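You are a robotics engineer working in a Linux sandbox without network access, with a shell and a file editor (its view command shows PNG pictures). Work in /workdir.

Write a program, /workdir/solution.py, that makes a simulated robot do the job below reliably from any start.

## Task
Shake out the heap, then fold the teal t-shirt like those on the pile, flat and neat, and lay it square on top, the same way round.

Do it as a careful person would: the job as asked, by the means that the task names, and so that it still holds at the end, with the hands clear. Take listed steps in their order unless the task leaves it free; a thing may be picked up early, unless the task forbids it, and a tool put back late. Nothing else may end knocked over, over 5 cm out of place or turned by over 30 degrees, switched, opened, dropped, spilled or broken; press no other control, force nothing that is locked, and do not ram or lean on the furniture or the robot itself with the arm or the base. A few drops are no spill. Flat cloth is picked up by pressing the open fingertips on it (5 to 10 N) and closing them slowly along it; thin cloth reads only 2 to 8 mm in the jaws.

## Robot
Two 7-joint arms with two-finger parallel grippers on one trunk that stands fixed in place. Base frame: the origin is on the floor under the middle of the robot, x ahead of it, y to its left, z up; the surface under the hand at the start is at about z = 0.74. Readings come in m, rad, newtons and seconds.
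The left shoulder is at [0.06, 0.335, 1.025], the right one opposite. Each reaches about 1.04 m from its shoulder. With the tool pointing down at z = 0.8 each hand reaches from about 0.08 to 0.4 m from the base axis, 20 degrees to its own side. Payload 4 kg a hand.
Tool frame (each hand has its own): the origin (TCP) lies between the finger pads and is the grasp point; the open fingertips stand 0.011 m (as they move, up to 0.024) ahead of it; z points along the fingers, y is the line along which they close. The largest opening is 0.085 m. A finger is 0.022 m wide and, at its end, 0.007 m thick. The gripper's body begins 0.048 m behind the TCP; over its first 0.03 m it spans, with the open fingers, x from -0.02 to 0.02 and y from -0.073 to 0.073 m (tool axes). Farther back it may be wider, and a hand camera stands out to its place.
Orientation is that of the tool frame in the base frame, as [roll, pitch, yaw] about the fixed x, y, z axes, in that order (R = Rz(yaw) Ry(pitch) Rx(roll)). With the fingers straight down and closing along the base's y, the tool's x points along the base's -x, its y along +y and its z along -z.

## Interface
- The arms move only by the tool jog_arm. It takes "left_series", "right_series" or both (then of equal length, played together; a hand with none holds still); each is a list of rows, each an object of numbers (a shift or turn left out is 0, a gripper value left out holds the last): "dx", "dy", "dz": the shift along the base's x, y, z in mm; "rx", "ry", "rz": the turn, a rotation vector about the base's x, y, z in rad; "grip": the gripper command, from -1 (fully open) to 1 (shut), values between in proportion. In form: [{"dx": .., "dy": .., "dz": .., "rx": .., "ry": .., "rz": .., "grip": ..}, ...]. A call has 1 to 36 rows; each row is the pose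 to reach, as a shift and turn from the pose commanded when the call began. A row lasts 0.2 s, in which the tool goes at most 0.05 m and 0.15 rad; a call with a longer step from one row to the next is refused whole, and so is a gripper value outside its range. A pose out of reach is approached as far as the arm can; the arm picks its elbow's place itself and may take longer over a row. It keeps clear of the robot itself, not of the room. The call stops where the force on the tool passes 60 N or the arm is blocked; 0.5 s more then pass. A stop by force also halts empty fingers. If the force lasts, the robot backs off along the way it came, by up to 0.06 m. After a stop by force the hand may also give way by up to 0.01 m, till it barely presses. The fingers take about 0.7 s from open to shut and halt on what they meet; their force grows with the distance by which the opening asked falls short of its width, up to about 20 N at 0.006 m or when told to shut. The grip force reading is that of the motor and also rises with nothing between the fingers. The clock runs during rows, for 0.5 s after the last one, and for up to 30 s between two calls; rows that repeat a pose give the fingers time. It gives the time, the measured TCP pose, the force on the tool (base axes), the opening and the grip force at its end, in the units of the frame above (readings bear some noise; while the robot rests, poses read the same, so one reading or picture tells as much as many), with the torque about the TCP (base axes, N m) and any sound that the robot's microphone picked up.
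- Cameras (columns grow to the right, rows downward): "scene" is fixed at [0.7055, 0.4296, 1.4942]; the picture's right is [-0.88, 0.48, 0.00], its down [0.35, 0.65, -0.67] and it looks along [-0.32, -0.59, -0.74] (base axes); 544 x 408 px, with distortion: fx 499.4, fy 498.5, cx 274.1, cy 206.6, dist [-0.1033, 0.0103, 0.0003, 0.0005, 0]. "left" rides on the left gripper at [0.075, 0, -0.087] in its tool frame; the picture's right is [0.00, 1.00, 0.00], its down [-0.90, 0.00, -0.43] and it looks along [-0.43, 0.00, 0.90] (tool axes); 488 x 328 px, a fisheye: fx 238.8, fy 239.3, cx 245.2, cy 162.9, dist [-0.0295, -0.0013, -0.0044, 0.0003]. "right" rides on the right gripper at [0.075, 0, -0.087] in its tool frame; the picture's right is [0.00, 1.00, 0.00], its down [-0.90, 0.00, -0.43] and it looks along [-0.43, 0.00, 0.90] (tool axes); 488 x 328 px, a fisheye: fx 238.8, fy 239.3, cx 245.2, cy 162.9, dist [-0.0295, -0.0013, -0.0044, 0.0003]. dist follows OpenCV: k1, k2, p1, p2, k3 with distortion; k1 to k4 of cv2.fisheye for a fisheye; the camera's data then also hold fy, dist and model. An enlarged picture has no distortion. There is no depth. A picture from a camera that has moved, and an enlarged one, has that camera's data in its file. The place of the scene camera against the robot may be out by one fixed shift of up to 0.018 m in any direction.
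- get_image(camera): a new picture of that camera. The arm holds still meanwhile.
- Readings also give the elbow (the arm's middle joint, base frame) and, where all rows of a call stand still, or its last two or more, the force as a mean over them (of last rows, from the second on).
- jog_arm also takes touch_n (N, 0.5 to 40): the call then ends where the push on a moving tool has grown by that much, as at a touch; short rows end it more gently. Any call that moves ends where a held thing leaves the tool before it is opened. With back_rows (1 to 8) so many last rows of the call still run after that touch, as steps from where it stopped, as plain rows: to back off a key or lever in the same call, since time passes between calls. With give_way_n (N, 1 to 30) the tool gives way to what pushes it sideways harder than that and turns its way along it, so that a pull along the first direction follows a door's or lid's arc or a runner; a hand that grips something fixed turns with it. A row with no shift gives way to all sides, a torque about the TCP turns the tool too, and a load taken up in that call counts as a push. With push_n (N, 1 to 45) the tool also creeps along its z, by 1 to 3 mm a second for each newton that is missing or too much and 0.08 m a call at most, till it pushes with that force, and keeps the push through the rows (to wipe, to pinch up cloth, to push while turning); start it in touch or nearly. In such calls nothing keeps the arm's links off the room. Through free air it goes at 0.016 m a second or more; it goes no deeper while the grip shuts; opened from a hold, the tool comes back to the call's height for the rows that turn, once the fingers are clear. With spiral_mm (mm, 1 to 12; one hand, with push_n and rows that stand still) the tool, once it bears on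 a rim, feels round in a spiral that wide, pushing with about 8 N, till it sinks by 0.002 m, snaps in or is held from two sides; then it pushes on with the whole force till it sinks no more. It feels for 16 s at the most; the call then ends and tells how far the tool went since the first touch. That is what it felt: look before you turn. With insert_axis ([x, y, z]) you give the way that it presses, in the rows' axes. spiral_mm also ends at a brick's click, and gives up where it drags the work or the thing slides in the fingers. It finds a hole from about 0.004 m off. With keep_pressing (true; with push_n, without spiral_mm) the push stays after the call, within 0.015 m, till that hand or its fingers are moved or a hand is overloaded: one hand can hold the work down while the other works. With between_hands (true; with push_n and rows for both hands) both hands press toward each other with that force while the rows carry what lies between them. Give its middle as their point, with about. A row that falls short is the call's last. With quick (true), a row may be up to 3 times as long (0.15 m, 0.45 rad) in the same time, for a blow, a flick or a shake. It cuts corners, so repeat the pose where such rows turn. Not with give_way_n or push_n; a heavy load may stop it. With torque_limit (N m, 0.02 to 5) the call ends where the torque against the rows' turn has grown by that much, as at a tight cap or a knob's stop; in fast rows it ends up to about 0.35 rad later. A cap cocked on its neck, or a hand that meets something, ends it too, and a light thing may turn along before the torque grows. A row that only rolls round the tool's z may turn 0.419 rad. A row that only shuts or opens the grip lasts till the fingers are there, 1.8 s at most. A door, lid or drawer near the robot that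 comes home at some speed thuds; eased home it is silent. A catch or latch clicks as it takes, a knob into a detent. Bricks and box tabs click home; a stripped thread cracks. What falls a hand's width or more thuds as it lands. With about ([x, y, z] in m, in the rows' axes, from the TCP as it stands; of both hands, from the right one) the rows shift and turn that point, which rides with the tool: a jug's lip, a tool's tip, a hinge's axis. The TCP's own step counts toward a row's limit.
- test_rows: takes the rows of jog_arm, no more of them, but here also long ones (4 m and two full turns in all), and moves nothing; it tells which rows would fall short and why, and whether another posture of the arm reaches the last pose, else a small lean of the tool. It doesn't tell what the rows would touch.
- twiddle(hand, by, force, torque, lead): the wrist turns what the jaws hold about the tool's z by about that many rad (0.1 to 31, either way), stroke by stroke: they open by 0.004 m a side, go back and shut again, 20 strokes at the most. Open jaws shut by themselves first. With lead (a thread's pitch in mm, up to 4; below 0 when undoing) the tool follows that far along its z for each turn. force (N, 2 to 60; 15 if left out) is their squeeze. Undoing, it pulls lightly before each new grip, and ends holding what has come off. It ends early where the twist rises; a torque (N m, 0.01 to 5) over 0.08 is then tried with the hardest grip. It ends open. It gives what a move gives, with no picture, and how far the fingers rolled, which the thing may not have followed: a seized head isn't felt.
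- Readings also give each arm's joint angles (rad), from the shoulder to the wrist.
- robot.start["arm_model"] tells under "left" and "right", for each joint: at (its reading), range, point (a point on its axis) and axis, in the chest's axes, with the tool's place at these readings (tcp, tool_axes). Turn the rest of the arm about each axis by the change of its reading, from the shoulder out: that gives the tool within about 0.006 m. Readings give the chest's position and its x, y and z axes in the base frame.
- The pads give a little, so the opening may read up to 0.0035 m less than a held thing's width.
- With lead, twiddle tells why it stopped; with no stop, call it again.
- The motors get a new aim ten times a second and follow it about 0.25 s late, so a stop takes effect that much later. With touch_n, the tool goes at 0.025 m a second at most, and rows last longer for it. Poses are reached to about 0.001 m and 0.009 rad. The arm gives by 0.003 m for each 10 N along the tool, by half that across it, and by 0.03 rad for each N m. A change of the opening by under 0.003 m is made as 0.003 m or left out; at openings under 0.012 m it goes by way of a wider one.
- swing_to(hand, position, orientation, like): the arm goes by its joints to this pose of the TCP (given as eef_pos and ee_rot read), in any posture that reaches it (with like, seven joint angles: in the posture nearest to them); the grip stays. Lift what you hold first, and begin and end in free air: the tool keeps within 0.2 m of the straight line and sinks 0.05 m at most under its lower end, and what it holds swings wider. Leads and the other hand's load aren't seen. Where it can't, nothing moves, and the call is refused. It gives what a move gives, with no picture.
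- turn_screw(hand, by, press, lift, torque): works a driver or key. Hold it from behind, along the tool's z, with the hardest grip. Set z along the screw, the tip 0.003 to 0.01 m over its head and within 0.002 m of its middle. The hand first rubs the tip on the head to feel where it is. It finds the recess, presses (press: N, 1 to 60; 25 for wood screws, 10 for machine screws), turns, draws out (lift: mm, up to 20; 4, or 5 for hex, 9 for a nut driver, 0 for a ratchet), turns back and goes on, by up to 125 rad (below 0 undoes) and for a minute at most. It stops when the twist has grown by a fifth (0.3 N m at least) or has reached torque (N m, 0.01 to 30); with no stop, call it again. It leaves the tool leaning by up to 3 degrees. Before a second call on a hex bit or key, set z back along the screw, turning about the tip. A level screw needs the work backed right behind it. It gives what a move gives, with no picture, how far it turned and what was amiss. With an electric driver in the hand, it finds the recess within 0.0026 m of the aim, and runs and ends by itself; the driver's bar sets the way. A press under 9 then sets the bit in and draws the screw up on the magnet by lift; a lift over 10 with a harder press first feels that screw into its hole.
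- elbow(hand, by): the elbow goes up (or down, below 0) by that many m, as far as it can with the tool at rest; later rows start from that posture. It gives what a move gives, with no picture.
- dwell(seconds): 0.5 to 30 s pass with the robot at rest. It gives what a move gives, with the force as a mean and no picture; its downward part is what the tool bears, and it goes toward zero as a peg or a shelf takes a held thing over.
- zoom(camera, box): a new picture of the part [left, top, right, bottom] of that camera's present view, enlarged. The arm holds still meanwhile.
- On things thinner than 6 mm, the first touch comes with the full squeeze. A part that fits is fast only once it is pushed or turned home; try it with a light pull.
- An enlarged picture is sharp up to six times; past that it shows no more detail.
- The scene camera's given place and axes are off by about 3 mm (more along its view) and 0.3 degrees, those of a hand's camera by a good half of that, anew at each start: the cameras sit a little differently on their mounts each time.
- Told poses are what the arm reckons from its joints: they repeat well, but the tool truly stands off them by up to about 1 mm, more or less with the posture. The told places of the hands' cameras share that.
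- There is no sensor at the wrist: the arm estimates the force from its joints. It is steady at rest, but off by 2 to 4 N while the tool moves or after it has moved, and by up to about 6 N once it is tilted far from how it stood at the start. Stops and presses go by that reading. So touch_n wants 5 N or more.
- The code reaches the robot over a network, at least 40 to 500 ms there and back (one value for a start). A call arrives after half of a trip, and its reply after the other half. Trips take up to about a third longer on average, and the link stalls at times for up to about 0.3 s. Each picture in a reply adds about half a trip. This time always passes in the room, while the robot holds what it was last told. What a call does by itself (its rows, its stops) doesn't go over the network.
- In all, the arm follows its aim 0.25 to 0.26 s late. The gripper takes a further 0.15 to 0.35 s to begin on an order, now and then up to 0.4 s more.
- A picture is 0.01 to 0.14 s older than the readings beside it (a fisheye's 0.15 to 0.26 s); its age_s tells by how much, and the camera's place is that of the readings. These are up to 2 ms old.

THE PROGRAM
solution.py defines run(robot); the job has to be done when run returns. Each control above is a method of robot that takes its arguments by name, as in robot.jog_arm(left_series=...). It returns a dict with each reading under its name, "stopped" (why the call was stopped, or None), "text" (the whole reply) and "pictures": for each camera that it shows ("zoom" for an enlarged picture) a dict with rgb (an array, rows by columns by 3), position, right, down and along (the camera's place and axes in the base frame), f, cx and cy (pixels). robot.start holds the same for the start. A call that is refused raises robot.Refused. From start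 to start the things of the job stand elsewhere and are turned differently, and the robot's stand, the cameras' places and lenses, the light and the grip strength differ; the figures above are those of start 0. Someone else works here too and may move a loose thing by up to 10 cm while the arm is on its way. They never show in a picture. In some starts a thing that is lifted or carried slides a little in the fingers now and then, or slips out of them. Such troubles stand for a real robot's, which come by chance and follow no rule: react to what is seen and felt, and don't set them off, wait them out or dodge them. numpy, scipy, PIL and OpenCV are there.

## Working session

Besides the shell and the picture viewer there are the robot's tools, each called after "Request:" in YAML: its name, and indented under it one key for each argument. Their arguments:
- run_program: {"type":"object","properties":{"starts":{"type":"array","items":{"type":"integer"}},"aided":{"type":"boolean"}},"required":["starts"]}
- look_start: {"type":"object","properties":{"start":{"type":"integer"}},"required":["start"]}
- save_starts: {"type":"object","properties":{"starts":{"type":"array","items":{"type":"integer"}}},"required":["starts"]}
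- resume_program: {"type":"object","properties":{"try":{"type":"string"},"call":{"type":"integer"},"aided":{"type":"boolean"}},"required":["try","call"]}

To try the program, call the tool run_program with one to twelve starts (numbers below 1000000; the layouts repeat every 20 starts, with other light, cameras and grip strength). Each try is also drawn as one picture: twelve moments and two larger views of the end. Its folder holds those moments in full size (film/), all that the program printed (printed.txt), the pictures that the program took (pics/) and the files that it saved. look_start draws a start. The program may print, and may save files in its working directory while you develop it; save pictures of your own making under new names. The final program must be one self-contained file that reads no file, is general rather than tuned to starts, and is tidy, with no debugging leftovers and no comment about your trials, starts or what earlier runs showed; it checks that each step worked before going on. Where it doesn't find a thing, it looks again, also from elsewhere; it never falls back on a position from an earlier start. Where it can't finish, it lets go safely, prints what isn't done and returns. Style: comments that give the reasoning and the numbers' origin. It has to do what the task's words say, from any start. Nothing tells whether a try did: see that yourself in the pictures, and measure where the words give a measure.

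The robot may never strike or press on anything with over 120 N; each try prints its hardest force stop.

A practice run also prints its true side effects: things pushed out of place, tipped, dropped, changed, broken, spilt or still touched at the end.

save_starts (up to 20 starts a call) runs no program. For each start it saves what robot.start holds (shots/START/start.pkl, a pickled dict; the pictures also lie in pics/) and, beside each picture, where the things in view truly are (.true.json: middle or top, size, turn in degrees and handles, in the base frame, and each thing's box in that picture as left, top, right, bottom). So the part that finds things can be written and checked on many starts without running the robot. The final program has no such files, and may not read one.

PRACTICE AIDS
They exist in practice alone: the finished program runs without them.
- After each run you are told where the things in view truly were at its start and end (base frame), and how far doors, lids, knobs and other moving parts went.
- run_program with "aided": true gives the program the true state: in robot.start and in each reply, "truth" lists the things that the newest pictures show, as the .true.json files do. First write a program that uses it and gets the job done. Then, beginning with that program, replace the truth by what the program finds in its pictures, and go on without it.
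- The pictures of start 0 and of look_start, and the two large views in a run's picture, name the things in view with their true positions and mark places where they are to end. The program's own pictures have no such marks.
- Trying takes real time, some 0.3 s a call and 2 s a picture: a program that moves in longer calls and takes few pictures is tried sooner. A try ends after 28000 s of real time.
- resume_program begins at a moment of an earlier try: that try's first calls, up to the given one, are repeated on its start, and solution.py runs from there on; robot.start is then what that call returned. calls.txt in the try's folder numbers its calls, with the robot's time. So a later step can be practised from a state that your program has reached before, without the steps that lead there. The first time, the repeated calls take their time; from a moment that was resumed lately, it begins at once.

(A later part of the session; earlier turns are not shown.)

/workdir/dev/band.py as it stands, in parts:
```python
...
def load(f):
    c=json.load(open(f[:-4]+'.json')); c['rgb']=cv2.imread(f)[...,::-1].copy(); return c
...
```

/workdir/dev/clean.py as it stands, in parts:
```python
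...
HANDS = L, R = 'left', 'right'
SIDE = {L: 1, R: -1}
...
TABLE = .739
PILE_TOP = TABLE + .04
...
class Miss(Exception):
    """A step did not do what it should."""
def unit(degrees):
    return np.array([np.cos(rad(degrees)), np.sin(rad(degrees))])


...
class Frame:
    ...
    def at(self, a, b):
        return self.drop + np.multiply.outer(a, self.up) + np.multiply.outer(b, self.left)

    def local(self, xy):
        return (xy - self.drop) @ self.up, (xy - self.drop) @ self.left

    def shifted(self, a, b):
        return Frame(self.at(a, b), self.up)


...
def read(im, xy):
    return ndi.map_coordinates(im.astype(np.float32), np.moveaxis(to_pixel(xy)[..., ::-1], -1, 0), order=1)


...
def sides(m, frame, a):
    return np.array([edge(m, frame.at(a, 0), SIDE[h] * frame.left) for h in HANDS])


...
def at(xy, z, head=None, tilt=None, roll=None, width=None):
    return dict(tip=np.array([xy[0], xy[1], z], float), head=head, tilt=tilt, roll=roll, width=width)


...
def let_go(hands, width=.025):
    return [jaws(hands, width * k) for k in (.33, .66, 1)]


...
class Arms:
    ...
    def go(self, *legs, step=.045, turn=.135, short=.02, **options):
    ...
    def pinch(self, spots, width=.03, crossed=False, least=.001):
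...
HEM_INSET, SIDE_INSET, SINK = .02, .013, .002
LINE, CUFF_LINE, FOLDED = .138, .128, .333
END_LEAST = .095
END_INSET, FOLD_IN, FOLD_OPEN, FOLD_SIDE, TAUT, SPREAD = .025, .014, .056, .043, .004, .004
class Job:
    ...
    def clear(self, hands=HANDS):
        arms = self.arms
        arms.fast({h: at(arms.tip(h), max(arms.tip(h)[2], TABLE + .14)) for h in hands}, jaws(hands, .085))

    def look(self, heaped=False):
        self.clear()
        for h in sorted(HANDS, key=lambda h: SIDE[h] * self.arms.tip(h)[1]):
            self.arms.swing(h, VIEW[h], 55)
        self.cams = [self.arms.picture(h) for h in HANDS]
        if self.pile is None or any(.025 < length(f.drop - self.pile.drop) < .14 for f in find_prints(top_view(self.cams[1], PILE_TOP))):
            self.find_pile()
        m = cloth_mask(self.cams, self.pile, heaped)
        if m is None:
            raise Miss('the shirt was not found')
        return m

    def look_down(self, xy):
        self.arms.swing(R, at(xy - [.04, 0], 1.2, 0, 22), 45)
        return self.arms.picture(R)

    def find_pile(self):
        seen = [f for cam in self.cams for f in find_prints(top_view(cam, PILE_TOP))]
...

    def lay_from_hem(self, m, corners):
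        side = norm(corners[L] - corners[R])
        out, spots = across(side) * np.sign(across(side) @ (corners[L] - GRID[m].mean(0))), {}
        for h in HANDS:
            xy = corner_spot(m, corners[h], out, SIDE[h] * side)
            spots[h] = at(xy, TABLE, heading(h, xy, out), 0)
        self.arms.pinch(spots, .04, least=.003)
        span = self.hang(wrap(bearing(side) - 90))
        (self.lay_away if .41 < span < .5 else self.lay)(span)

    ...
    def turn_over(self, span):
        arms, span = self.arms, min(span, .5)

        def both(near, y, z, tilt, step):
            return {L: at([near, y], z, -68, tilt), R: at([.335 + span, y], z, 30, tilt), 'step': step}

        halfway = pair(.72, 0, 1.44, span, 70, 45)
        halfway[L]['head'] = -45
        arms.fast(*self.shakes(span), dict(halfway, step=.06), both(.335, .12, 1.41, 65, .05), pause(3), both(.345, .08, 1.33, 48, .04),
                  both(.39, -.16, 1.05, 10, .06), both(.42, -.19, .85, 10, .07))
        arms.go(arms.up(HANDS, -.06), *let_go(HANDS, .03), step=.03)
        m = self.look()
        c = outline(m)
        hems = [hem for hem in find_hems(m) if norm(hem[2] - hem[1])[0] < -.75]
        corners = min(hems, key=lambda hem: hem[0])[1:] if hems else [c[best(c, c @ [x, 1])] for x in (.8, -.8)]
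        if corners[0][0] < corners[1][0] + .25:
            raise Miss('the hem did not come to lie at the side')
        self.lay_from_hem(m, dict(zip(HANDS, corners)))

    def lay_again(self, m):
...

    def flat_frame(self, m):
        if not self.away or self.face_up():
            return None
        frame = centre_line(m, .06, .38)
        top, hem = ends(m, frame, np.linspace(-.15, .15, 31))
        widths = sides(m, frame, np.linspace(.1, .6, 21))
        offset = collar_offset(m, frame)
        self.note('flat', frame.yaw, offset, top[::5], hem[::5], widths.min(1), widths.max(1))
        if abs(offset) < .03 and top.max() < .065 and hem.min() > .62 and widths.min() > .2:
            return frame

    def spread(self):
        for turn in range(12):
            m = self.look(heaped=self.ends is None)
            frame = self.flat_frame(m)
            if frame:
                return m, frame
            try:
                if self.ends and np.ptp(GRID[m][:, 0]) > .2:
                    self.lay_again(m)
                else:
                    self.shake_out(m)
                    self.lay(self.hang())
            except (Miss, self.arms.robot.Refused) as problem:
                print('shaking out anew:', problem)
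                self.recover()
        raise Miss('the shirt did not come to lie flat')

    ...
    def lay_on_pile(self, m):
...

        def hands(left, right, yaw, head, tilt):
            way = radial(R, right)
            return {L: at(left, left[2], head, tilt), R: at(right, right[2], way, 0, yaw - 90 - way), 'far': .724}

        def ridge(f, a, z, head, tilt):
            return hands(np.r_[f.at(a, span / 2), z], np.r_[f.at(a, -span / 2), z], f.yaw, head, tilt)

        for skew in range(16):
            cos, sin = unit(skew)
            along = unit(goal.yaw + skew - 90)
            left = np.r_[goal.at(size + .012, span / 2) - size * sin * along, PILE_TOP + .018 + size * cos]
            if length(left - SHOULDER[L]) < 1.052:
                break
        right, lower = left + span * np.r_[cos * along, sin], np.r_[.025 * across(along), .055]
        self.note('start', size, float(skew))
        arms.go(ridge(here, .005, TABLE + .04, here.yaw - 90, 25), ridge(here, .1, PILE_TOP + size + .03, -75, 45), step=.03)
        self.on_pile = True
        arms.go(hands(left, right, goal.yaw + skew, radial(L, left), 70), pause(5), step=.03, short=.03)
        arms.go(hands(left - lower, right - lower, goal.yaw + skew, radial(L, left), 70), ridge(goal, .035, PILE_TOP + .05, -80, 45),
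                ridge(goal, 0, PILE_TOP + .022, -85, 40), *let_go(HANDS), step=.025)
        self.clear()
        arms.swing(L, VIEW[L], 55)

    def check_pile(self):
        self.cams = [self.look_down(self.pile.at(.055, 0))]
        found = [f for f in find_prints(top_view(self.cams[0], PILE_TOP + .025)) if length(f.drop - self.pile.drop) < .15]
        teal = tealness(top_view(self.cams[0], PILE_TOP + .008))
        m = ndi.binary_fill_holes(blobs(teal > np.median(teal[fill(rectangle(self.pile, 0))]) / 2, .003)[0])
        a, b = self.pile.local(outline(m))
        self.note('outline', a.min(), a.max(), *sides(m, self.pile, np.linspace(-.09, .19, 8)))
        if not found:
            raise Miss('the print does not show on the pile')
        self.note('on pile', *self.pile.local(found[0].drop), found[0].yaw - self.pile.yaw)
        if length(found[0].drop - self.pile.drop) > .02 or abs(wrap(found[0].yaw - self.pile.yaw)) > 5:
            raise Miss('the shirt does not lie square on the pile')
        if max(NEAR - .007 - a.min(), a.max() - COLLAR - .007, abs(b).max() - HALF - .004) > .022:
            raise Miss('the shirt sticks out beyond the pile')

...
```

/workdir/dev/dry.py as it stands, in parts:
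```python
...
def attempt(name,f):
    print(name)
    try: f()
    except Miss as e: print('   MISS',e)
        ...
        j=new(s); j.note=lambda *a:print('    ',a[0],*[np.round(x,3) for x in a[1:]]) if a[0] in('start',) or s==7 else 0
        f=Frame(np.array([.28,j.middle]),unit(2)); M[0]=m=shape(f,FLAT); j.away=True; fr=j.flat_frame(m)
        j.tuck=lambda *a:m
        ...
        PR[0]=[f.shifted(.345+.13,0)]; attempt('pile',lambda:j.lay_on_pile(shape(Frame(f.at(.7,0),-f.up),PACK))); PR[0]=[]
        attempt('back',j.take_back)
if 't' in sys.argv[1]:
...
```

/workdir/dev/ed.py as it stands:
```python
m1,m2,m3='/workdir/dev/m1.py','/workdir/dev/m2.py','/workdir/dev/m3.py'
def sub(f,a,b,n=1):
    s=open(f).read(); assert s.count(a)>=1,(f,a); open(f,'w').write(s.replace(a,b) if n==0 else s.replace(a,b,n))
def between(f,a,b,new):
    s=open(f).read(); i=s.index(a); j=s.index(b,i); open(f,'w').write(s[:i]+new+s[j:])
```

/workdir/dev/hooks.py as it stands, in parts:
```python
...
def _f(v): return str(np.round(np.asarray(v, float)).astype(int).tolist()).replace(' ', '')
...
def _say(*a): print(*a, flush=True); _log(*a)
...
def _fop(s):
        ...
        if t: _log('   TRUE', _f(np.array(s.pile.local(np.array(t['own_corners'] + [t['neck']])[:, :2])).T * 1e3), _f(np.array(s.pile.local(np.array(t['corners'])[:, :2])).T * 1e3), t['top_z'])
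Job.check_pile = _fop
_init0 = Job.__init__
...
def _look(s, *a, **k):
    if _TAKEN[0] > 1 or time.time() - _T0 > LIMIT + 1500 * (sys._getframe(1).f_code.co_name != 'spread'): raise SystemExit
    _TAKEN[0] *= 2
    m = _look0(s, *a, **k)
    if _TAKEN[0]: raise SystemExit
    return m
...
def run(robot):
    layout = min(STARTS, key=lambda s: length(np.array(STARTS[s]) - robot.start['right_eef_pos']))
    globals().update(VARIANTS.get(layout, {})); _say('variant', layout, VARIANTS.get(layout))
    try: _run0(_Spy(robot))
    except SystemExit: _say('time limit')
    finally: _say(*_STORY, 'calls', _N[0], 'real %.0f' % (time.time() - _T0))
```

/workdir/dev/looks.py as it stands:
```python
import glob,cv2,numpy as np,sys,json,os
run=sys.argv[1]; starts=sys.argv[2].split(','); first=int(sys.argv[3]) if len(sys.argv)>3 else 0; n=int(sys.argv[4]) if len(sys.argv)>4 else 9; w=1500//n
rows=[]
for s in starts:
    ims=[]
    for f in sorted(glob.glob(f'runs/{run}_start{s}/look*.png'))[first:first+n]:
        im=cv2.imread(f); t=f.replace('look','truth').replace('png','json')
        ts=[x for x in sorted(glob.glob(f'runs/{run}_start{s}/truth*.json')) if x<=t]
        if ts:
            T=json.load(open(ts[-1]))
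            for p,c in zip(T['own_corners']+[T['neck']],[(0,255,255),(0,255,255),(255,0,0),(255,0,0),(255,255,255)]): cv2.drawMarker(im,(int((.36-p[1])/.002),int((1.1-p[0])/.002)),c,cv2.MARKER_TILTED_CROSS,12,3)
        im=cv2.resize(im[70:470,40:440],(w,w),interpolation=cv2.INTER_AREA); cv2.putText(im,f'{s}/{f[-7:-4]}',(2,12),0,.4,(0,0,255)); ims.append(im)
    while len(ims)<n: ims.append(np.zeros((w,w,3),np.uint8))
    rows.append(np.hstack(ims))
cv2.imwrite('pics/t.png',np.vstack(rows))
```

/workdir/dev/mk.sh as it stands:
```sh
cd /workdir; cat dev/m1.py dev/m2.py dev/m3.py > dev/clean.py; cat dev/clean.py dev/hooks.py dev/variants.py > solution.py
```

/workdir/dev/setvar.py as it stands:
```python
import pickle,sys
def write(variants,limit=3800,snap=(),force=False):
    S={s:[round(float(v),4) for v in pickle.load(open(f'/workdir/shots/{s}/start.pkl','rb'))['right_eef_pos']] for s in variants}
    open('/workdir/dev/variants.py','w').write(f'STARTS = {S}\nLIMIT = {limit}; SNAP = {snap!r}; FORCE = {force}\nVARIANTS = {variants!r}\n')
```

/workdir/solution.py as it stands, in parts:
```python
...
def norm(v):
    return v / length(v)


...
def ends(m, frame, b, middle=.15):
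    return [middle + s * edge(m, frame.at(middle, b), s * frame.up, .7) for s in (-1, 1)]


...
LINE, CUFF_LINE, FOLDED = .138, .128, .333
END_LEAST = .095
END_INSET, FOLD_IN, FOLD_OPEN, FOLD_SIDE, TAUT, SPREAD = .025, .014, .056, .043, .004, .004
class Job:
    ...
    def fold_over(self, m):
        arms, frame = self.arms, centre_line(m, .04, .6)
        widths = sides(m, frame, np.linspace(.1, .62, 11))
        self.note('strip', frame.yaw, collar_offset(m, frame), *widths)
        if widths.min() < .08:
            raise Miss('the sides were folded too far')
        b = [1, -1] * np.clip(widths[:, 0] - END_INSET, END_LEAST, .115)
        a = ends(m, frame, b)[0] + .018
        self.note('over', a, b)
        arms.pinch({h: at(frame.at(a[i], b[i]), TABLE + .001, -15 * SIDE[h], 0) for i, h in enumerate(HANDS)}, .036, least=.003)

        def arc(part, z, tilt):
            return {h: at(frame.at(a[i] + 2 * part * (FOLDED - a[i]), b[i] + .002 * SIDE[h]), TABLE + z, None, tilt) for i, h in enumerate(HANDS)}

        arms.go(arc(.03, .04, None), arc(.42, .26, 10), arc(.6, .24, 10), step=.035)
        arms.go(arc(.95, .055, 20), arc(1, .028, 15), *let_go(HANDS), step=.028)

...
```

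```bash
cd /workdir && python3 dev/looks.py 023 67,68,79,62,71 3 7; grep -E "pinch|span" runs/023_start67/log.txt | grep -v swing | sed -n 3,16p | cut -c1-130
```

```text
19 jog_a pinch<_pinch t=84/775 l[297,83,952] w3.6 F-0 q-0.2,-0.3 r[718,-110,768] w4.0 F1 q0.2,-0.7 
  span 0.774
31 jog_a pinch<_pinch t=137/1325 l[234,181,770] w4.4 F6 q0.1,-0.8 r[639,-157,768] w3.6 F1 q0.0,-1.2 
  span 0.616
43 jog_a pinch<_pinch t=184/1819 l[666,173,768] w4.0 F1 q-0.0,-0.8 r[726,-230,768] w4.0 F-1 q-0.0,-0.2 
  span 0.417
55 jog_a pinch<_pinch t=226/2188 l[828,102,769] w2.8 F1 q0.2,-1.0 r[832,-253,769] w3.2 F3 q0.1,-1.0 
  span 0.383
67 jog_a pinch<_pinch t=281/2605 l[778,94,769] w2.8 F0 q0.3,-1.1 r[778,-323,769] w3.6 F1 q-0.1,-1.3 
  span 0.459
79 jog_a pinch<_pinch t=325/2869 l[789,97,769] w4.0 F2 q0.2,-1.0 r[742,-377,769] w4.0 F2 q-0.2,-1.2 
  span 0.522
91 jog_a pinch<_pinch t=367/3110 l[264,162,770] w6.4 F6 q0.1,-1.3 r[240,-328,769] w3.6 F1 q-0.5,-0.8 
  span 0.542
```

View /workdir/pics/t.png

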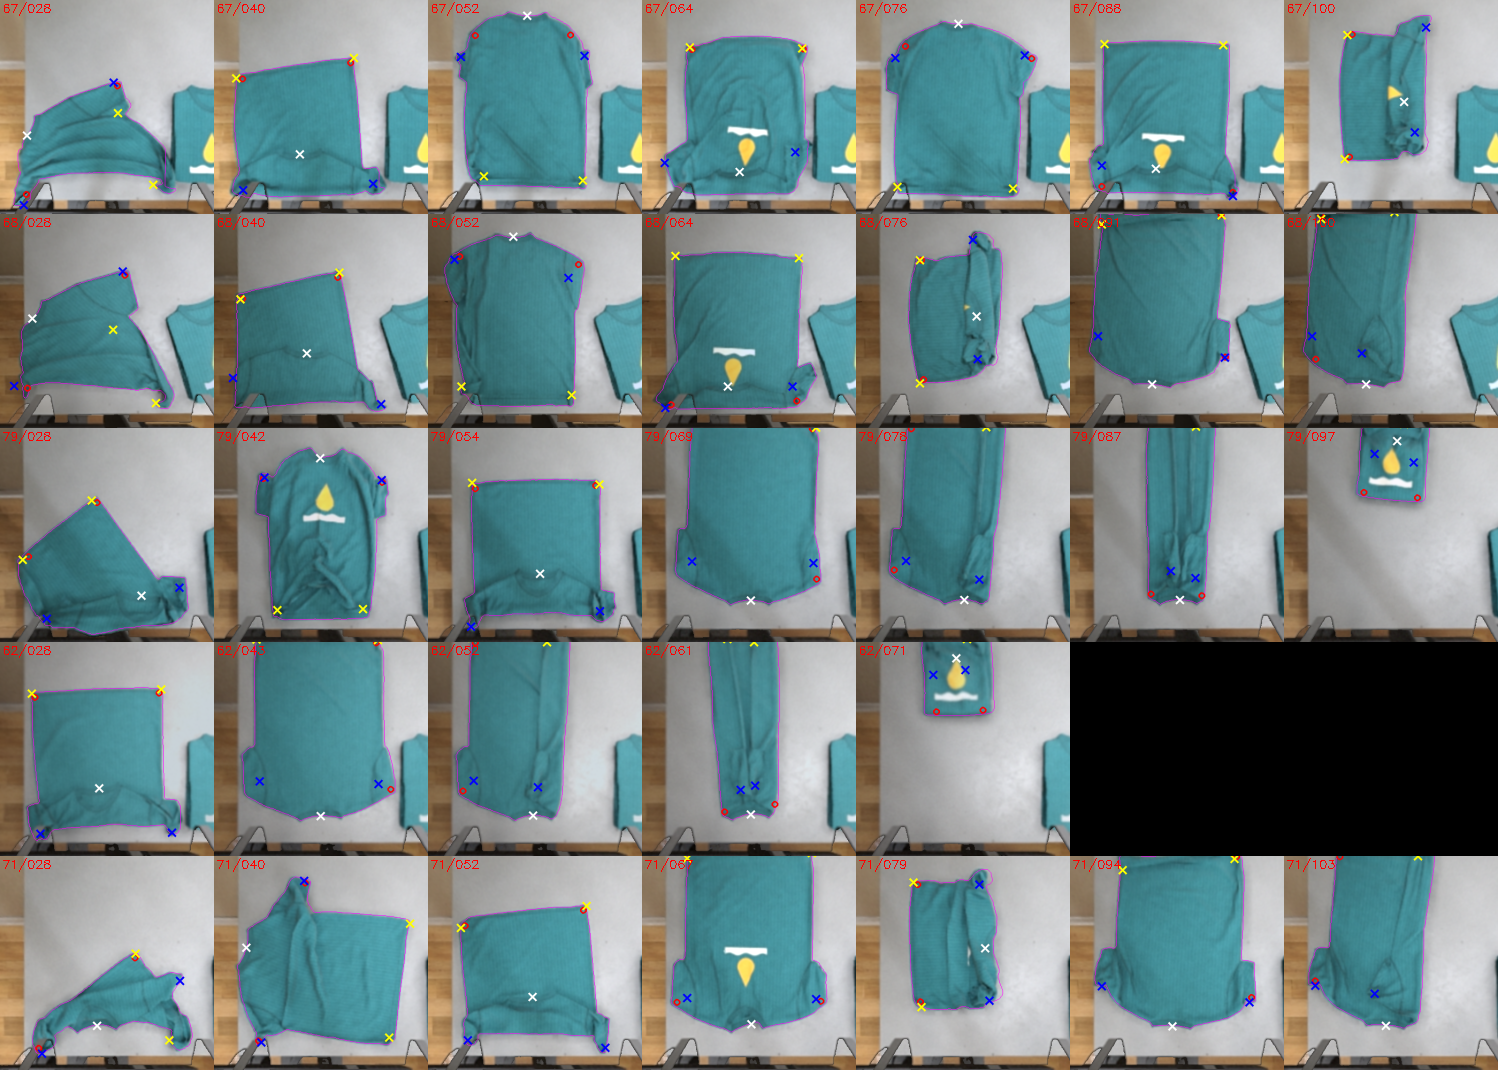

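```bash
cd /workdir && python3 - <<'E'
exec(open('/workdir/dev/ed.py').read())
sub(m3,"def lay_from_hem(self, m, corners):","def lay_from_hem(self, m, corners, least=.003):")
sub(m3,"self.arms.pinch(spots, .04, least=.003)\n        span","self.arms.pinch(spots, .04, least=least)\n        span")
sub(m3,"        self.lay_from_hem(m, dict(zip(HANDS, corners)))\n","        self.lay_from_hem(m, dict(zip(HANDS, corners)), .001)\n        self.lay_again(self.look())\n")
sub(m3,"def flat_frame(self, m):","def flat_frame(self, m, slack):")
sub(m3,"if abs(offset) < .03 and top.max() < .065 and hem.min() > .62 and widths.min() > .2:",
"if max(abs(offset) - .02, top.max() - .055, .655 - hem.min(), np.ptp(hem) - .02, .228 - widths.min(), .255 - widths.max(1).min()) < slack:")
sub(m3,"frame = self.flat_frame(m)","frame = self.flat_frame(m, .005 * max(turn - 6, 0))")
sub(m3,"for turn in range(12):","for turn in range(14):")
sub(m3,"LINE, CUFF_LINE, FOLDED = .138, .128, .333","LINE, CUFF_LINE, FOLDED, TILT = .134, .128, .333, 25")
between(m3,"        self.find_pile()\n        arms.pinch({h: at(xy, TABLE + .002","        def hands(left","""        self.find_pile()
        self.carry(here, span, TABLE, to_drop, 0, 1)

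    def carry(self, here, span, z, to_drop, aside, turn):
        arms, size = self.arms, to_drop + .218
        arms.pinch({h: at(here.at(0, SIDE[h] * (span - SPREAD) / 2), z + .002, here.yaw - 90, tilt) for h, tilt in zip(HANDS, (TILT, -10))},
                   FOLD_OPEN, least=.0055)
        goal = Frame(self.pile.at(.016 - to_drop, aside), unit(self.pile.yaw + turn))
        self.placed = goal, span, aside, turn

""")
sub(m3,"ridge(here, .005, TABLE + .04, here.yaw - 90, 25), ridge(here, .1, PILE_TOP + size + .03, -75, 45)","ridge(here, .005, z + .04, here.yaw - 90, TILT), ridge(here, .1, PILE_TOP + size + .03, -75, max(45, TILT + 10))")
sub(m3,"""ridge(goal, .035, PILE_TOP + .05, -80, 45),
                ridge(goal, 0, PILE_TOP + .022, -85, 40)""","""ridge(goal, .035, PILE_TOP + .05, -80, max(45, TILT + 5)),
                ridge(goal, 0, PILE_TOP + .022, -85, max(40, TILT))""")
sub(m3,"        if not found:\n            raise Miss('the print does not show on the pile')","        self.seen = found, m\n        if not found:\n            raise Miss('the print does not show on the pile')")
s=open('/workdir/dev/hooks.py').read()
if '_extra' not in s:
    s=s.replace("Job.check_pile = _fop","""def _try(s):
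    try: _fop(s)
    except Miss as e: _say('CHECK', e)
def _lean(s):
    w = sides(s.seen[1], s.pile, np.linspace(.11, .17, 4)).mean(1); w0 = sides(s.seen[1], s.pile, np.linspace(-.08, -.04, 3)).mean(1)
    return .85 * (max(w[0], .138) - max(w[1], .138)), .85 * (max(w0[0], .134) - max(w0[1], .134)), w
def _extra(s):
    _try(s); goal, span, aside, turn = s.placed
    if RELAY and s.seen[0]:
        far, near, w = _lean(s); here = goal.shifted(-.019, 0); to_drop = here.local(s.seen[0][0].drop)[0]
        _say('relay', _f([far * 1e3, near * 1e3, to_drop * 1e3])); s.carry(here, span, PILE_TOP, to_drop, aside - near, turn - np.degrees((far - near) / .24)); _try(s)
    if PULL:
        far, near, w = _lean(s); sg = 1 if w[0] > w[1] else -1; a = s.arms; e = max(w.max(), .138)
        b = sg * (min(e - .272, -w.min() if w.min() > .138 else 0) + .008); xy = s.pile.at(.12, b); d = max(e - .138 - .012, 0)
        _say('pull', _f([sg * e * 1e3, b * 1e3, d * 1e3])); a.pinch({R: at(xy, PILE_TOP + .002, s.pile.yaw, 0)}, .036)
        to = s.pile.at(.12, b - sg * d); a.go({R: at(to, PILE_TOP + .016)}, *let_go([R]), step=.01); s.clear([R]); _try(s)
Job.check_pile = _extra if EXTRA else _fop""".replace("if EXTRA else _fop",""))
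    open('/workdir/dev/hooks.py','w').write(s)
sub('/workdir/dev/dry.py',"j.flat_frame(m)","j.flat_frame(m,.01)")
sub('/workdir/dev/dry.py',"attempt('back',j.take_back)","g,sp,_,_=j.placed; j.look_down(j.pile.at(.055,0)); attempt('relay',lambda:j.carry(g.shifted(-.019,0),sp,PILE_TOP,.12,0,3)); attempt('back',j.take_back)")
E
sh dev/mk.sh; cd /tmp/w;  python3 /workdir/dev/dry.py f "TILT=48" 2>&1 | grep -v "fold_side\|^side\|'new'"
```

```text
     flat 1.969 -0.002 [0.037 0.013 0.005 0.016 0.005 0.016 0.038] [0.683 0.682 0.682 0.682 0.682 0.681 0.681] [0.228 0.228] [0.299 0.301]
     flap 0.082 0.157
     flap 0.082 0.115
over
     strip 1.872 0.0 [0.14  0.14  0.14  0.141 0.141 0.141 0.14  0.14  0.14  0.141 0.141] [0.141 0.141 0.141 0.14  0.14  0.14  0.141 0.141 0.141 0.141 0.14 ]
     over [0.037 0.037] [ 0.115 -0.115]
pile
     packet 1.948 1.651 0.116 0.0 0.349 2.0 [0.14  0.139 0.139 0.14  0.141 0.139 0.14 ] [0.139 0.14  0.14  0.141 0.14  0.14  0.141]
    ['lay_on_pile', 'carry', 'pinch'] gap 0.15 low 0.80 q1 [-0.3 -0.1] [-0.2 -0. ] [np.float64(1.8), np.float64(-2.0)]
    ['lay_on_pile', 'carry', 'pinch'] gap 0.15 low 0.80 q1 [-0.2 -0.1] [-0.2  0. ] [np.float64(1.9), np.float64(-1.8)]
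     start 0.334 0.0
relay
     start 0.338 0.0
back
over
pile
    ['lay_on_pile', 'carry', 'pinch'] gap 0.15 low 0.80 q1 [-0.3 -0.1] [-0.2 -0. ] [np.float64(1.8), np.float64(-2.0)]
    ['lay_on_pile', 'carry', 'pinch'] gap 0.15 low 0.80 q1 [-0.3 -0. ] [-0.2  0. ] [np.float64(1.9), np.float64(-1.9)]
     start 0.335 0.0
relay
     start 0.338 0.0
back
over
pile
    ['lay_on_pile', 'carry', 'pinch'] gap 0.15 low 0.80 q1 [-0.2 -0.2] [-0.1 -0.1] [np.float64(1.7), np.float64(-1.9)]
    ['lay_on_pile', 'carry', 'pinch'] gap 0.15 low 0.80 q1 [-0.1 -0.1] [-0.1 -0.1] [np.float64(1.8), np.float64(-1.8)]
     start 0.335 13.0
relay
     start 0.338 11.0
back
over
pile
    ['lay_on_pile', 'carry', 'pinch'] gap 0.15 low 0.80 q1 [-0.2 -0.2] [-0.1 -0.1] [np.float64(1.7), np.float64(-1.9)]
    ['lay_on_pile', 'carry', 'pinch'] gap 0.15 low 0.80 q1 [-0.1 -0.1] [-0.1 -0.1] [np.float64(1.8), np.float64(-1.8)]
     start 0.335 0.0
relay
    ['<lambda>', 'carry', 'pinch'] gap 0.06 low 0.84 q1 [ 1.2 -1.4] [ 1.3 -1.3] [np.float64(-0.2), np.float64(-0.5)]
     start 0.338 0.0
    ['attempt', '<lambda>', 'carry'] gap 0.06 low 0.86 q1 [ 1.2 -1.3] [ 1.3 -1. ] [np.float64(0.0), np.float64(-0.5)]
back
over
pile
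    ['lay_on_pile', 'carry', 'pinch'] gap 0.15 low 0.80 q1 [-0.2 -0.2] [-0.1 -0.1] [np.float64(1.7), np.float64(-1.9)]
    ['lay_on_pile', 'carry', 'pinch'] gap 0.15 low 0.80 q1 [-0.1 -0.1] [-0.1 -0.1] [np.float64(1.8), np.float64(-1.8)]
     start 0.335 4.0
relay
     start 0.338 2.0
back
```

Request:
save_starts:
  starts: [81,82,83,84,86,90,94,97,98,99,102,104]

```text
shots/81: start.pkl, pics/000_scene.true.json, pics/000_right.true.json, pics/000_left.true.json
shots/82: start.pkl, pics/000_scene.true.json, pics/000_right.true.json, pics/000_left.true.json
shots/83: start.pkl, pics/000_scene.true.json, pics/000_right.true.json, pics/000_left.true.json
shots/84: start.pkl, pics/000_scene.true.json, pics/000_right.true.json, pics/000_left.true.json
shots/86: start.pkl, pics/000_scene.true.json, pics/000_right.true.json, pics/000_left.true.json
shots/90: start.pkl, pics/000_scene.true.json, pics/000_right.true.json, pics/000_left.true.json
shots/94: start.pkl, pics/000_scene.true.json, pics/000_right.true.json, pics/000_left.true.json
shots/97: start.pkl, pics/000_scene.true.json, pics/000_right.true.json, pics/000_left.true.json
shots/98: start.pkl, pics/000_scene.true.json, pics/000_right.true.json, pics/000_left.true.json
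shots/99: start.pkl, pics/000_scene.true.json, pics/000_right.true.json, pics/000_left.true.json
shots/102: start.pkl, pics/000_scene.true.json, pics/000_right.true.json, pics/000_left.true.json
shots/104: start.pkl, pics/000_scene.true.json, pics/000_right.true.json, pics/000_left.true.json
```

```bash
cd /workdir && python3 - <<'E'
exec(open('/workdir/dev/ed.py').read())
sub(m3,"        a = ends(m, frame, b)[0] + .018\n","        a = np.full(2, min(ends(m, frame, b)[0].max() + .018, .05))\n")
sub(m3,"END_LEAST = .095","END_LEAST = .09")
sub('/workdir/dev/hooks.py',"LIMIT + 1500 * (","LIMIT + 900 * (")
import sys; sys.path.insert(0,'/workdir/dev')
from setvar import write
A=dict(TILT=25,RELAY=True,PULL=True); B=dict(A,TILT=48)
import pickle,numpy as np
V={82:A,84:B,90:A,94:B,97:A,99:B,98:A,102:B,104:A,83:dict(B,RELAY=False,PULL=False),81:dict(B,RELAY=False,PULL=False),86:dict(B,RELAY=False,PULL=False)}
P=np.array([pickle.load(open(f'/workdir/shots/{s}/start.pkl','rb'))['right_eef_pos'] for s in V]); D=np.linalg.norm(P[:,None]-P,axis=2)+np.eye(12); print(D.min())
write(V,limit=3700)
E
sh dev/mk.sh; python3 -c "import ast;ast.parse(open('/workdir/solution.py').read())"; grep -n "Job.check_pile" solution.py; cd /tmp/w;  python3 /workdir/dev/dry.py f 2>&1 | grep -i "miss\|short\|error\|over "
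```

```text
0.004715930449020575
916:_fop0 = Job.check_pile
947:Job.check_pile = _extra 
     over [0.037 0.037] [ 0.115 -0.115]
```

Request:
run_program:
  starts: [82,84,90,94,97,99,98,102,104,83,81,86]
  aided: true

```text
start 82: the program ran to its end; ended at 452 s after 112 calls; force stops 0; side effects: none; picture: runs/025_start82/film.png
truly, at the start (base frame, m): teal t-shirt middle [0.498, -0.122, 0.78], its own corners (two of the hem, then the upper outer ends) [[0.372, -0.118, 0.742], [0.519, -0.111, 0.741], [0.4, -0.244, 0.741], [0.42, -0.058, 0.741]], the middle of its top edge [0.633, -0.152, 0.743], 13% lying open; folded t-shirt middle [0.436, -0.557, 0.769], turned -90.0 degrees; folded t-shirt middle [0.451, -0.555, 0.749], turned -92.0 degrees
truly, at the end (base frame, m): teal t-shirt middle [0.422, -0.56, 0.793], its own corners (two of the hem, then the upper outer ends) [[0.541, -0.531, 0.787], [0.543, -0.621, 0.793], [0.486, -0.645, 0.797], [0.502, -0.551, 0.787]], the middle of its top edge [0.588, -0.559, 0.781], 28% lying open
variant 82 {'TILT': 25, 'RELAY': True, 'PULL': True}
CHECK OK
relay [9,0,106]
CHECK OK
pull [-147,134,0]
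CHECK OK
shake_out@7 778 hang_by@28 654 lay_from_hem@40 448 fold_side@53 fold_side@62 fold_over@71 lay_on_pile@81 calls 112 real 3264

start 84: the program ran to its end; ended at 411 s after 100 calls; force stops 0; side effects: none; picture: runs/025_start84/film.png
truly, at the start (base frame, m): teal t-shirt middle [0.498, -0.122, 0.78], its own corners (two of the hem, then the upper outer ends) [[0.372, -0.118, 0.742], [0.519, -0.111, 0.741], [0.4, -0.244, 0.741], [0.42, -0.058, 0.741]], the middle of its top edge [0.633, -0.152, 0.743], 13% lying open; folded t-shirt middle [0.447, -0.547, 0.769], turned -92.0 degrees; folded t-shirt middle [0.462, -0.547, 0.749], turned -93.0 degrees
truly, at the end (base frame, m): teal t-shirt middle [0.441, -0.54, 0.793], its own corners (two of the hem, then the upper outer ends) [[0.59, -0.486, 0.788], [0.588, -0.609, 0.787], [0.51, -0.555, 0.79], [0.517, -0.459, 0.79]], the middle of its top edge [0.607, -0.533, 0.781], 28% lying open
variant 84 {'TILT': 48, 'RELAY': True, 'PULL': True}
CHECK OK
relay [-12,-2,103]
CHECK OK
pull [-157,148,7]
CHECK the shirt sticks out beyond the pile
shake_out@7 716 lay_from_hem@28 452 fold_side@41 fold_side@50 fold_over@59 lay_on_pile@69 calls 100 real 2924

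start 90: the program ran to its end; ended at 470 s after 114 calls; force stops 0; side effects: none; picture: runs/025_start90/film.png
truly, at the start (base frame, m): teal t-shirt middle [0.498, -0.122, 0.78], its own corners (two of the hem, then the upper outer ends) [[0.372, -0.118, 0.742], [0.519, -0.111, 0.741], [0.4, -0.244, 0.741], [0.42, -0.058, 0.741]], the middle of its top edge [0.633, -0.152, 0.743], 13% lying open
truly, at the end (base frame, m): teal t-shirt middle [0.431, -0.628, 0.792], its own corners (two of the hem, then the upper outer ends) [[0.543, -0.569, 0.797], [0.555, -0.694, 0.785], [0.522, -0.633, 0.785], [0.532, -0.577, 0.789]], the middle of its top edge [0.603, -0.644, 0.781], 28% lying open
variant 90 {'TILT': 25, 'RELAY': True, 'PULL': True}
CHECK OK
relay [0,0,122]
CHECK OK
pull [-151,139,1]
CHECK OK
shake_out@7 764 hang_by@28 594 lay_from_hem@40 477 fold_side@55 fold_side@64 fold_over@73 lay_on_pile@83 calls 114 real 3518

start 94: the program ran to its end; ended at 480 s after 114 calls; force stops 0; side effects: none; picture: runs/025_start94/film.png
truly, at the start (base frame, m): teal t-shirt middle [0.498, -0.122, 0.78], its own corners (two of the hem, then the upper outer ends) [[0.372, -0.118, 0.742], [0.519, -0.111, 0.741], [0.4, -0.244, 0.741], [0.419, -0.058, 0.741]], the middle of its top edge [0.633, -0.152, 0.743], 13% lying open
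truly, at the end (base frame, m): teal t-shirt middle [0.425, -0.637, 0.793], its own corners (two of the hem, then the upper outer ends) [[0.552, -0.584, 0.786], [0.561, -0.714, 0.784], [0.498, -0.637, 0.784], [0.503, -0.572, 0.791]], the middle of its top edge [0.589, -0.622, 0.781], 28% lying open
variant 94 {'TILT': 48, 'RELAY': True, 'PULL': True}
CHECK OK
relay [-16,0,115]
CHECK the shirt sticks out beyond the pile
pull [157,-142,7]
CHECK the shirt does not lie square on the pile
shake_out@7 771 hang_by@28 603 lay_from_hem@40 474 fold_side@55 fold_side@64 fold_over@73 lay_on_pile@83 calls 114 real 3526

start 97: the program ran to its end; ended at 437 s after 112 calls; force stops 0; side effects: none; picture: runs/025_start97/film.png
truly, at the start (base frame, m): teal t-shirt middle [0.498, -0.122, 0.78], its own corners (two of the hem, then the upper outer ends) [[0.372, -0.118, 0.742], [0.519, -0.111, 0.741], [0.4, -0.244, 0.741], [0.42, -0.058, 0.741]], the middle of its top edge [0.633, -0.152, 0.743], 13% lying open
truly, at the end (base frame, m): teal t-shirt middle [0.447, -0.633, 0.791], its own corners (two of the hem, then the upper outer ends) [[0.547, -0.593, 0.793], [0.585, -0.713, 0.784], [0.557, -0.636, 0.792], [0.522, -0.559, 0.797]], the middle of its top edge [0.616, -0.592, 0.781], 30% lying open
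variant 97 {'TILT': 25, 'RELAY': True, 'PULL': True}
CHECK OK
relay [-5,0,129]
CHECK OK
pull [-156,145,5]
CHECK OK
shake_out@7 778 hang_by@28 662 lay_from_hem@40 461 fold_side@53 fold_side@62 fold_over@71 lay_on_pile@81 calls 112 real 3363

start 99: the program ran to its end; ended at 706 s after 185 calls; force stops 1, the hardest at 60 N; side effects: none; picture: runs/025_start99/film.png
truly, at the start (base frame, m): teal t-shirt middle [0.498, -0.122, 0.78], its own corners (two of the hem, then the upper outer ends) [[0.372, -0.118, 0.742], [0.519, -0.111, 0.741], [0.4, -0.244, 0.741], [0.42, -0.058, 0.741]], the middle of its top edge [0.633, -0.152, 0.743], 13% lying open
truly, at the end (base frame, m): teal t-shirt middle [0.418, -0.626, 0.792], its own corners (two of the hem, then the upper outer ends) [[0.535, -0.553, 0.797], [0.547, -0.71, 0.788], [0.51, -0.641, 0.785], [0.49, -0.593, 0.797]], the middle of its top edge [0.599, -0.616, 0.781], 30% lying open
variant 99 {'TILT': 48, 'RELAY': True, 'PULL': True}
shaking out anew: a move ended early: stopped in row 26 (right hand): the force on the tool passed its limit at 60 N (the readings are from after the stop); the commanded pose is now the measured one
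CHECK OK
relay [-14,-4,115]
CHECK OK
pull [-154,146,3]
CHECK the shirt sticks out beyond the pile
shake_out@7 recover@10 shake_out@17 477 hang_by@38 303 hang_by@50 368 hang_by@62 546 hang_by@74 561 turn_over@79 lay_from_hem@86 467 hang_by@99 534 lay_from_hem@111 457 fold_side@126 fold_side@135 fold_over@144 lay_on_pile@154 calls 185 real 4675

start 98: the program ran to its end; ended at 738 s after 185 calls; force stops 0; side effects: none; picture: runs/025_start98/film.png
truly, at the start (base frame, m): teal t-shirt middle [0.502, -0.158, 0.781], its own corners (two of the hem, then the upper outer ends) [[0.628, -0.161, 0.742], [0.481, -0.169, 0.741], [0.6, -0.036, 0.741], [0.581, -0.221, 0.741]], the middle of its top edge [0.367, -0.128, 0.743], 13% lying open
truly, at the end (base frame, m): teal t-shirt middle [0.446, -0.639, 0.793], its own corners (two of the hem, then the upper outer ends) [[0.553, -0.55, 0.795], [0.58, -0.683, 0.79], [0.536, -0.683, 0.791], [0.531, -0.578, 0.786]], the middle of its top edge [0.614, -0.591, 0.781], 28% lying open
variant 98 {'TILT': 25, 'RELAY': True, 'PULL': True}
CHECK OK
relay [0,0,112]
CHECK OK
pull [-152,130,2]
CHECK the shirt does not lie square on the pile
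shake_out@7 777 hang_by@28 494 hang_by@40 312 hang_by@52 355 hang_by@64 583 hang_by@76 562 turn_over@81 lay_from_hem@88 489 hang_by@101 475 lay_from_hem@113 462 fold_side@126 fold_side@135 fold_over@144 lay_on_pile@154 calls 185 real 4594

start 102: the program ran to its end; ended at 453 s after 114 calls; force stops 0; side effects: none; picture: runs/025_start102/film.png
truly, at the start (base frame, m): teal t-shirt middle [0.498, -0.122, 0.78], its own corners (two of the hem, then the upper outer ends) [[0.372, -0.118, 0.742], [0.519, -0.111, 0.741], [0.4, -0.244, 0.741], [0.419, -0.058, 0.741]], the middle of its top edge [0.633, -0.152, 0.743], 13% lying open
truly, at the end (base frame, m): teal t-shirt middle [0.426, -0.555, 0.792], its own corners (two of the hem, then the upper outer ends) [[0.575, -0.499, 0.788], [0.539, -0.609, 0.792], [0.492, -0.569, 0.789], [0.525, -0.539, 0.784]], the middle of its top edge [0.591, -0.555, 0.781], 28% lying open
variant 102 {'TILT': 48, 'RELAY': True, 'PULL': True}
CHECK OK
relay [5,0,108]
CHECK OK
pull [-157,146,7]
CHECK the shirt sticks out beyond the pile
shake_out@7 774 hang_by@28 646 lay_from_hem@40 483 fold_side@55 fold_side@64 fold_over@73 lay_on_pile@83 calls 114 real 3300

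start 104: the program ran to its end; ended at 667 s after 176 calls; force stops 1, the hardest at 60 N; side effects: none; picture: runs/025_start104/film.png
truly, at the start (base frame, m): teal t-shirt middle [0.498, -0.122, 0.78], its own corners (two of the hem, then the upper outer ends) [[0.372, -0.118, 0.742], [0.519, -0.111, 0.741], [0.4, -0.244, 0.741], [0.419, -0.058, 0.741]], the middle of its top edge [0.633, -0.152, 0.743], 13% lying open; folded t-shirt middle [0.447, -0.547, 0.769], turned -92.0 degrees
truly, at the end (base frame, m): teal t-shirt middle [0.43, -0.552, 0.791], its own corners (two of the hem, then the upper outer ends) [[0.55, -0.499, 0.799], [0.533, -0.618, 0.796], [0.523, -0.573, 0.784], [0.525, -0.501, 0.792]], the middle of its top edge [0.598, -0.566, 0.781], 30% lying open
variant 104 {'TILT': 25, 'RELAY': True, 'PULL': True}
shaking out anew: a move ended early: stopped in row 4 (right hand): the force on the tool passed its limit at 60 N (the readings are from after the stop); the commanded pose is now the measured one
CHECK the shirt sticks out beyond the pile
relay [-20,-2,120]
CHECK the shirt sticks out beyond the pile
pull [165,-140,15]
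CHECK the shirt sticks out beyond the pile
shake_out@7 recover@10 shake_out@17 780 hang_by@38 670 lay_from_hem@50 474 hang_by@65 527 turn_over@70 lay_from_hem@77 485 hang_by@90 556 lay_from_hem@102 493 fold_side@117 fold_side@126 fold_over@135 lay_on_pile@145 calls 176 real 4597

start 83: the program ran to its end; ended at 609 s after 146 calls; force stops 0; side effects: none; picture: runs/025_start83/film.png
truly, at the start (base frame, m): teal t-shirt middle [0.494, -0.145, 0.793], its own corners (two of the hem, then the upper outer ends) [[0.574, -0.175, 0.742], [0.546, -0.16, 0.742], [0.591, -0.064, 0.751], [0.571, -0.097, 0.748]], the middle of its top edge [0.465, -0.153, 0.836], 11% lying open
truly, at the end (base frame, m): teal t-shirt middle [0.448, -0.563, 0.795], its own corners (two of the hem, then the upper outer ends) [[0.555, -0.483, 0.788], [0.578, -0.58, 0.782], [0.54, -0.581, 0.79], [0.463, -0.517, 0.79]], the middle of its top edge [0.614, -0.519, 0.781], 26% lying open
variant 83 {'TILT': 48, 'RELAY': False, 'PULL': False}
CHECK OK
shake_out@7 778 hang_by@28 650 lay_from_hem@40 449 hang_by@53 537 turn_over@58 lay_from_hem@65 474 hang_by@78 487 lay_from_hem@90 489 fold_side@105 fold_side@114 fold_over@123 lay_on_pile@133 calls 146 real 4095

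start 81: the program ran to its end; ended at 575 s after 145 calls; force stops 0; side effects: none; picture: runs/025_start81/film.png
truly, at the start (base frame, m): teal t-shirt middle [0.506, -0.135, 0.793], its own corners (two of the hem, then the upper outer ends) [[0.426, -0.105, 0.742], [0.454, -0.119, 0.742], [0.409, -0.216, 0.751], [0.429, -0.183, 0.748]], the middle of its top edge [0.535, -0.127, 0.836], 11% lying open
truly, at the end (base frame, m): teal t-shirt middle [0.43, -0.65, 0.793], its own corners (two of the hem, then the upper outer ends) [[0.565, -0.605, 0.793], [0.568, -0.706, 0.784], [0.511, -0.628, 0.785], [0.486, -0.621, 0.787]], the middle of its top edge [0.605, -0.624, 0.781], 28% lying open
variant 81 {'TILT': 48, 'RELAY': False, 'PULL': False}
CHECK the shirt sticks out beyond the pile
shake_out@7 736 hang_by@28 468 hang_by@40 563 hang_by@52 702 turn_over@57 lay_from_hem@64 464 hang_by@77 519 lay_from_hem@89 483 fold_side@104 fold_side@113 fold_over@122 lay_on_pile@132 calls 145 real 4020

start 86: the program ran to its end; ended at 660 s after 175 calls; force stops 0; side effects: none; picture: runs/025_start86/film.png
truly, at the start (base frame, m): teal t-shirt middle [0.494, -0.145, 0.793], its own corners (two of the hem, then the upper outer ends) [[0.574, -0.175, 0.742], [0.546, -0.161, 0.742], [0.591, -0.064, 0.751], [0.571, -0.097, 0.748]], the middle of its top edge [0.465, -0.153, 0.836], 11% lying open
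truly, at the end (base frame, m): teal t-shirt middle [0.429, -0.58, 0.793], its own corners (two of the hem, then the upper outer ends) [[0.572, -0.565, 0.79], [0.555, -0.664, 0.784], [0.517, -0.631, 0.788], [0.449, -0.57, 0.791]], the middle of its top edge [0.6, -0.59, 0.781], 27% lying open
variant 86 {'TILT': 48, 'RELAY': False, 'PULL': False}
CHECK OK
shake_out@7 778 hang_by@28 674 lay_from_hem@40 467 hang_by@55 550 turn_over@60 lay_from_hem@67 483 hang_by@80 518 lay_from_hem@92 486 hang_by@107 599 lay_from_hem@119 486 fold_side@134 fold_side@143 fold_over@152 lay_on_pile@162 calls 175 real 4389
```

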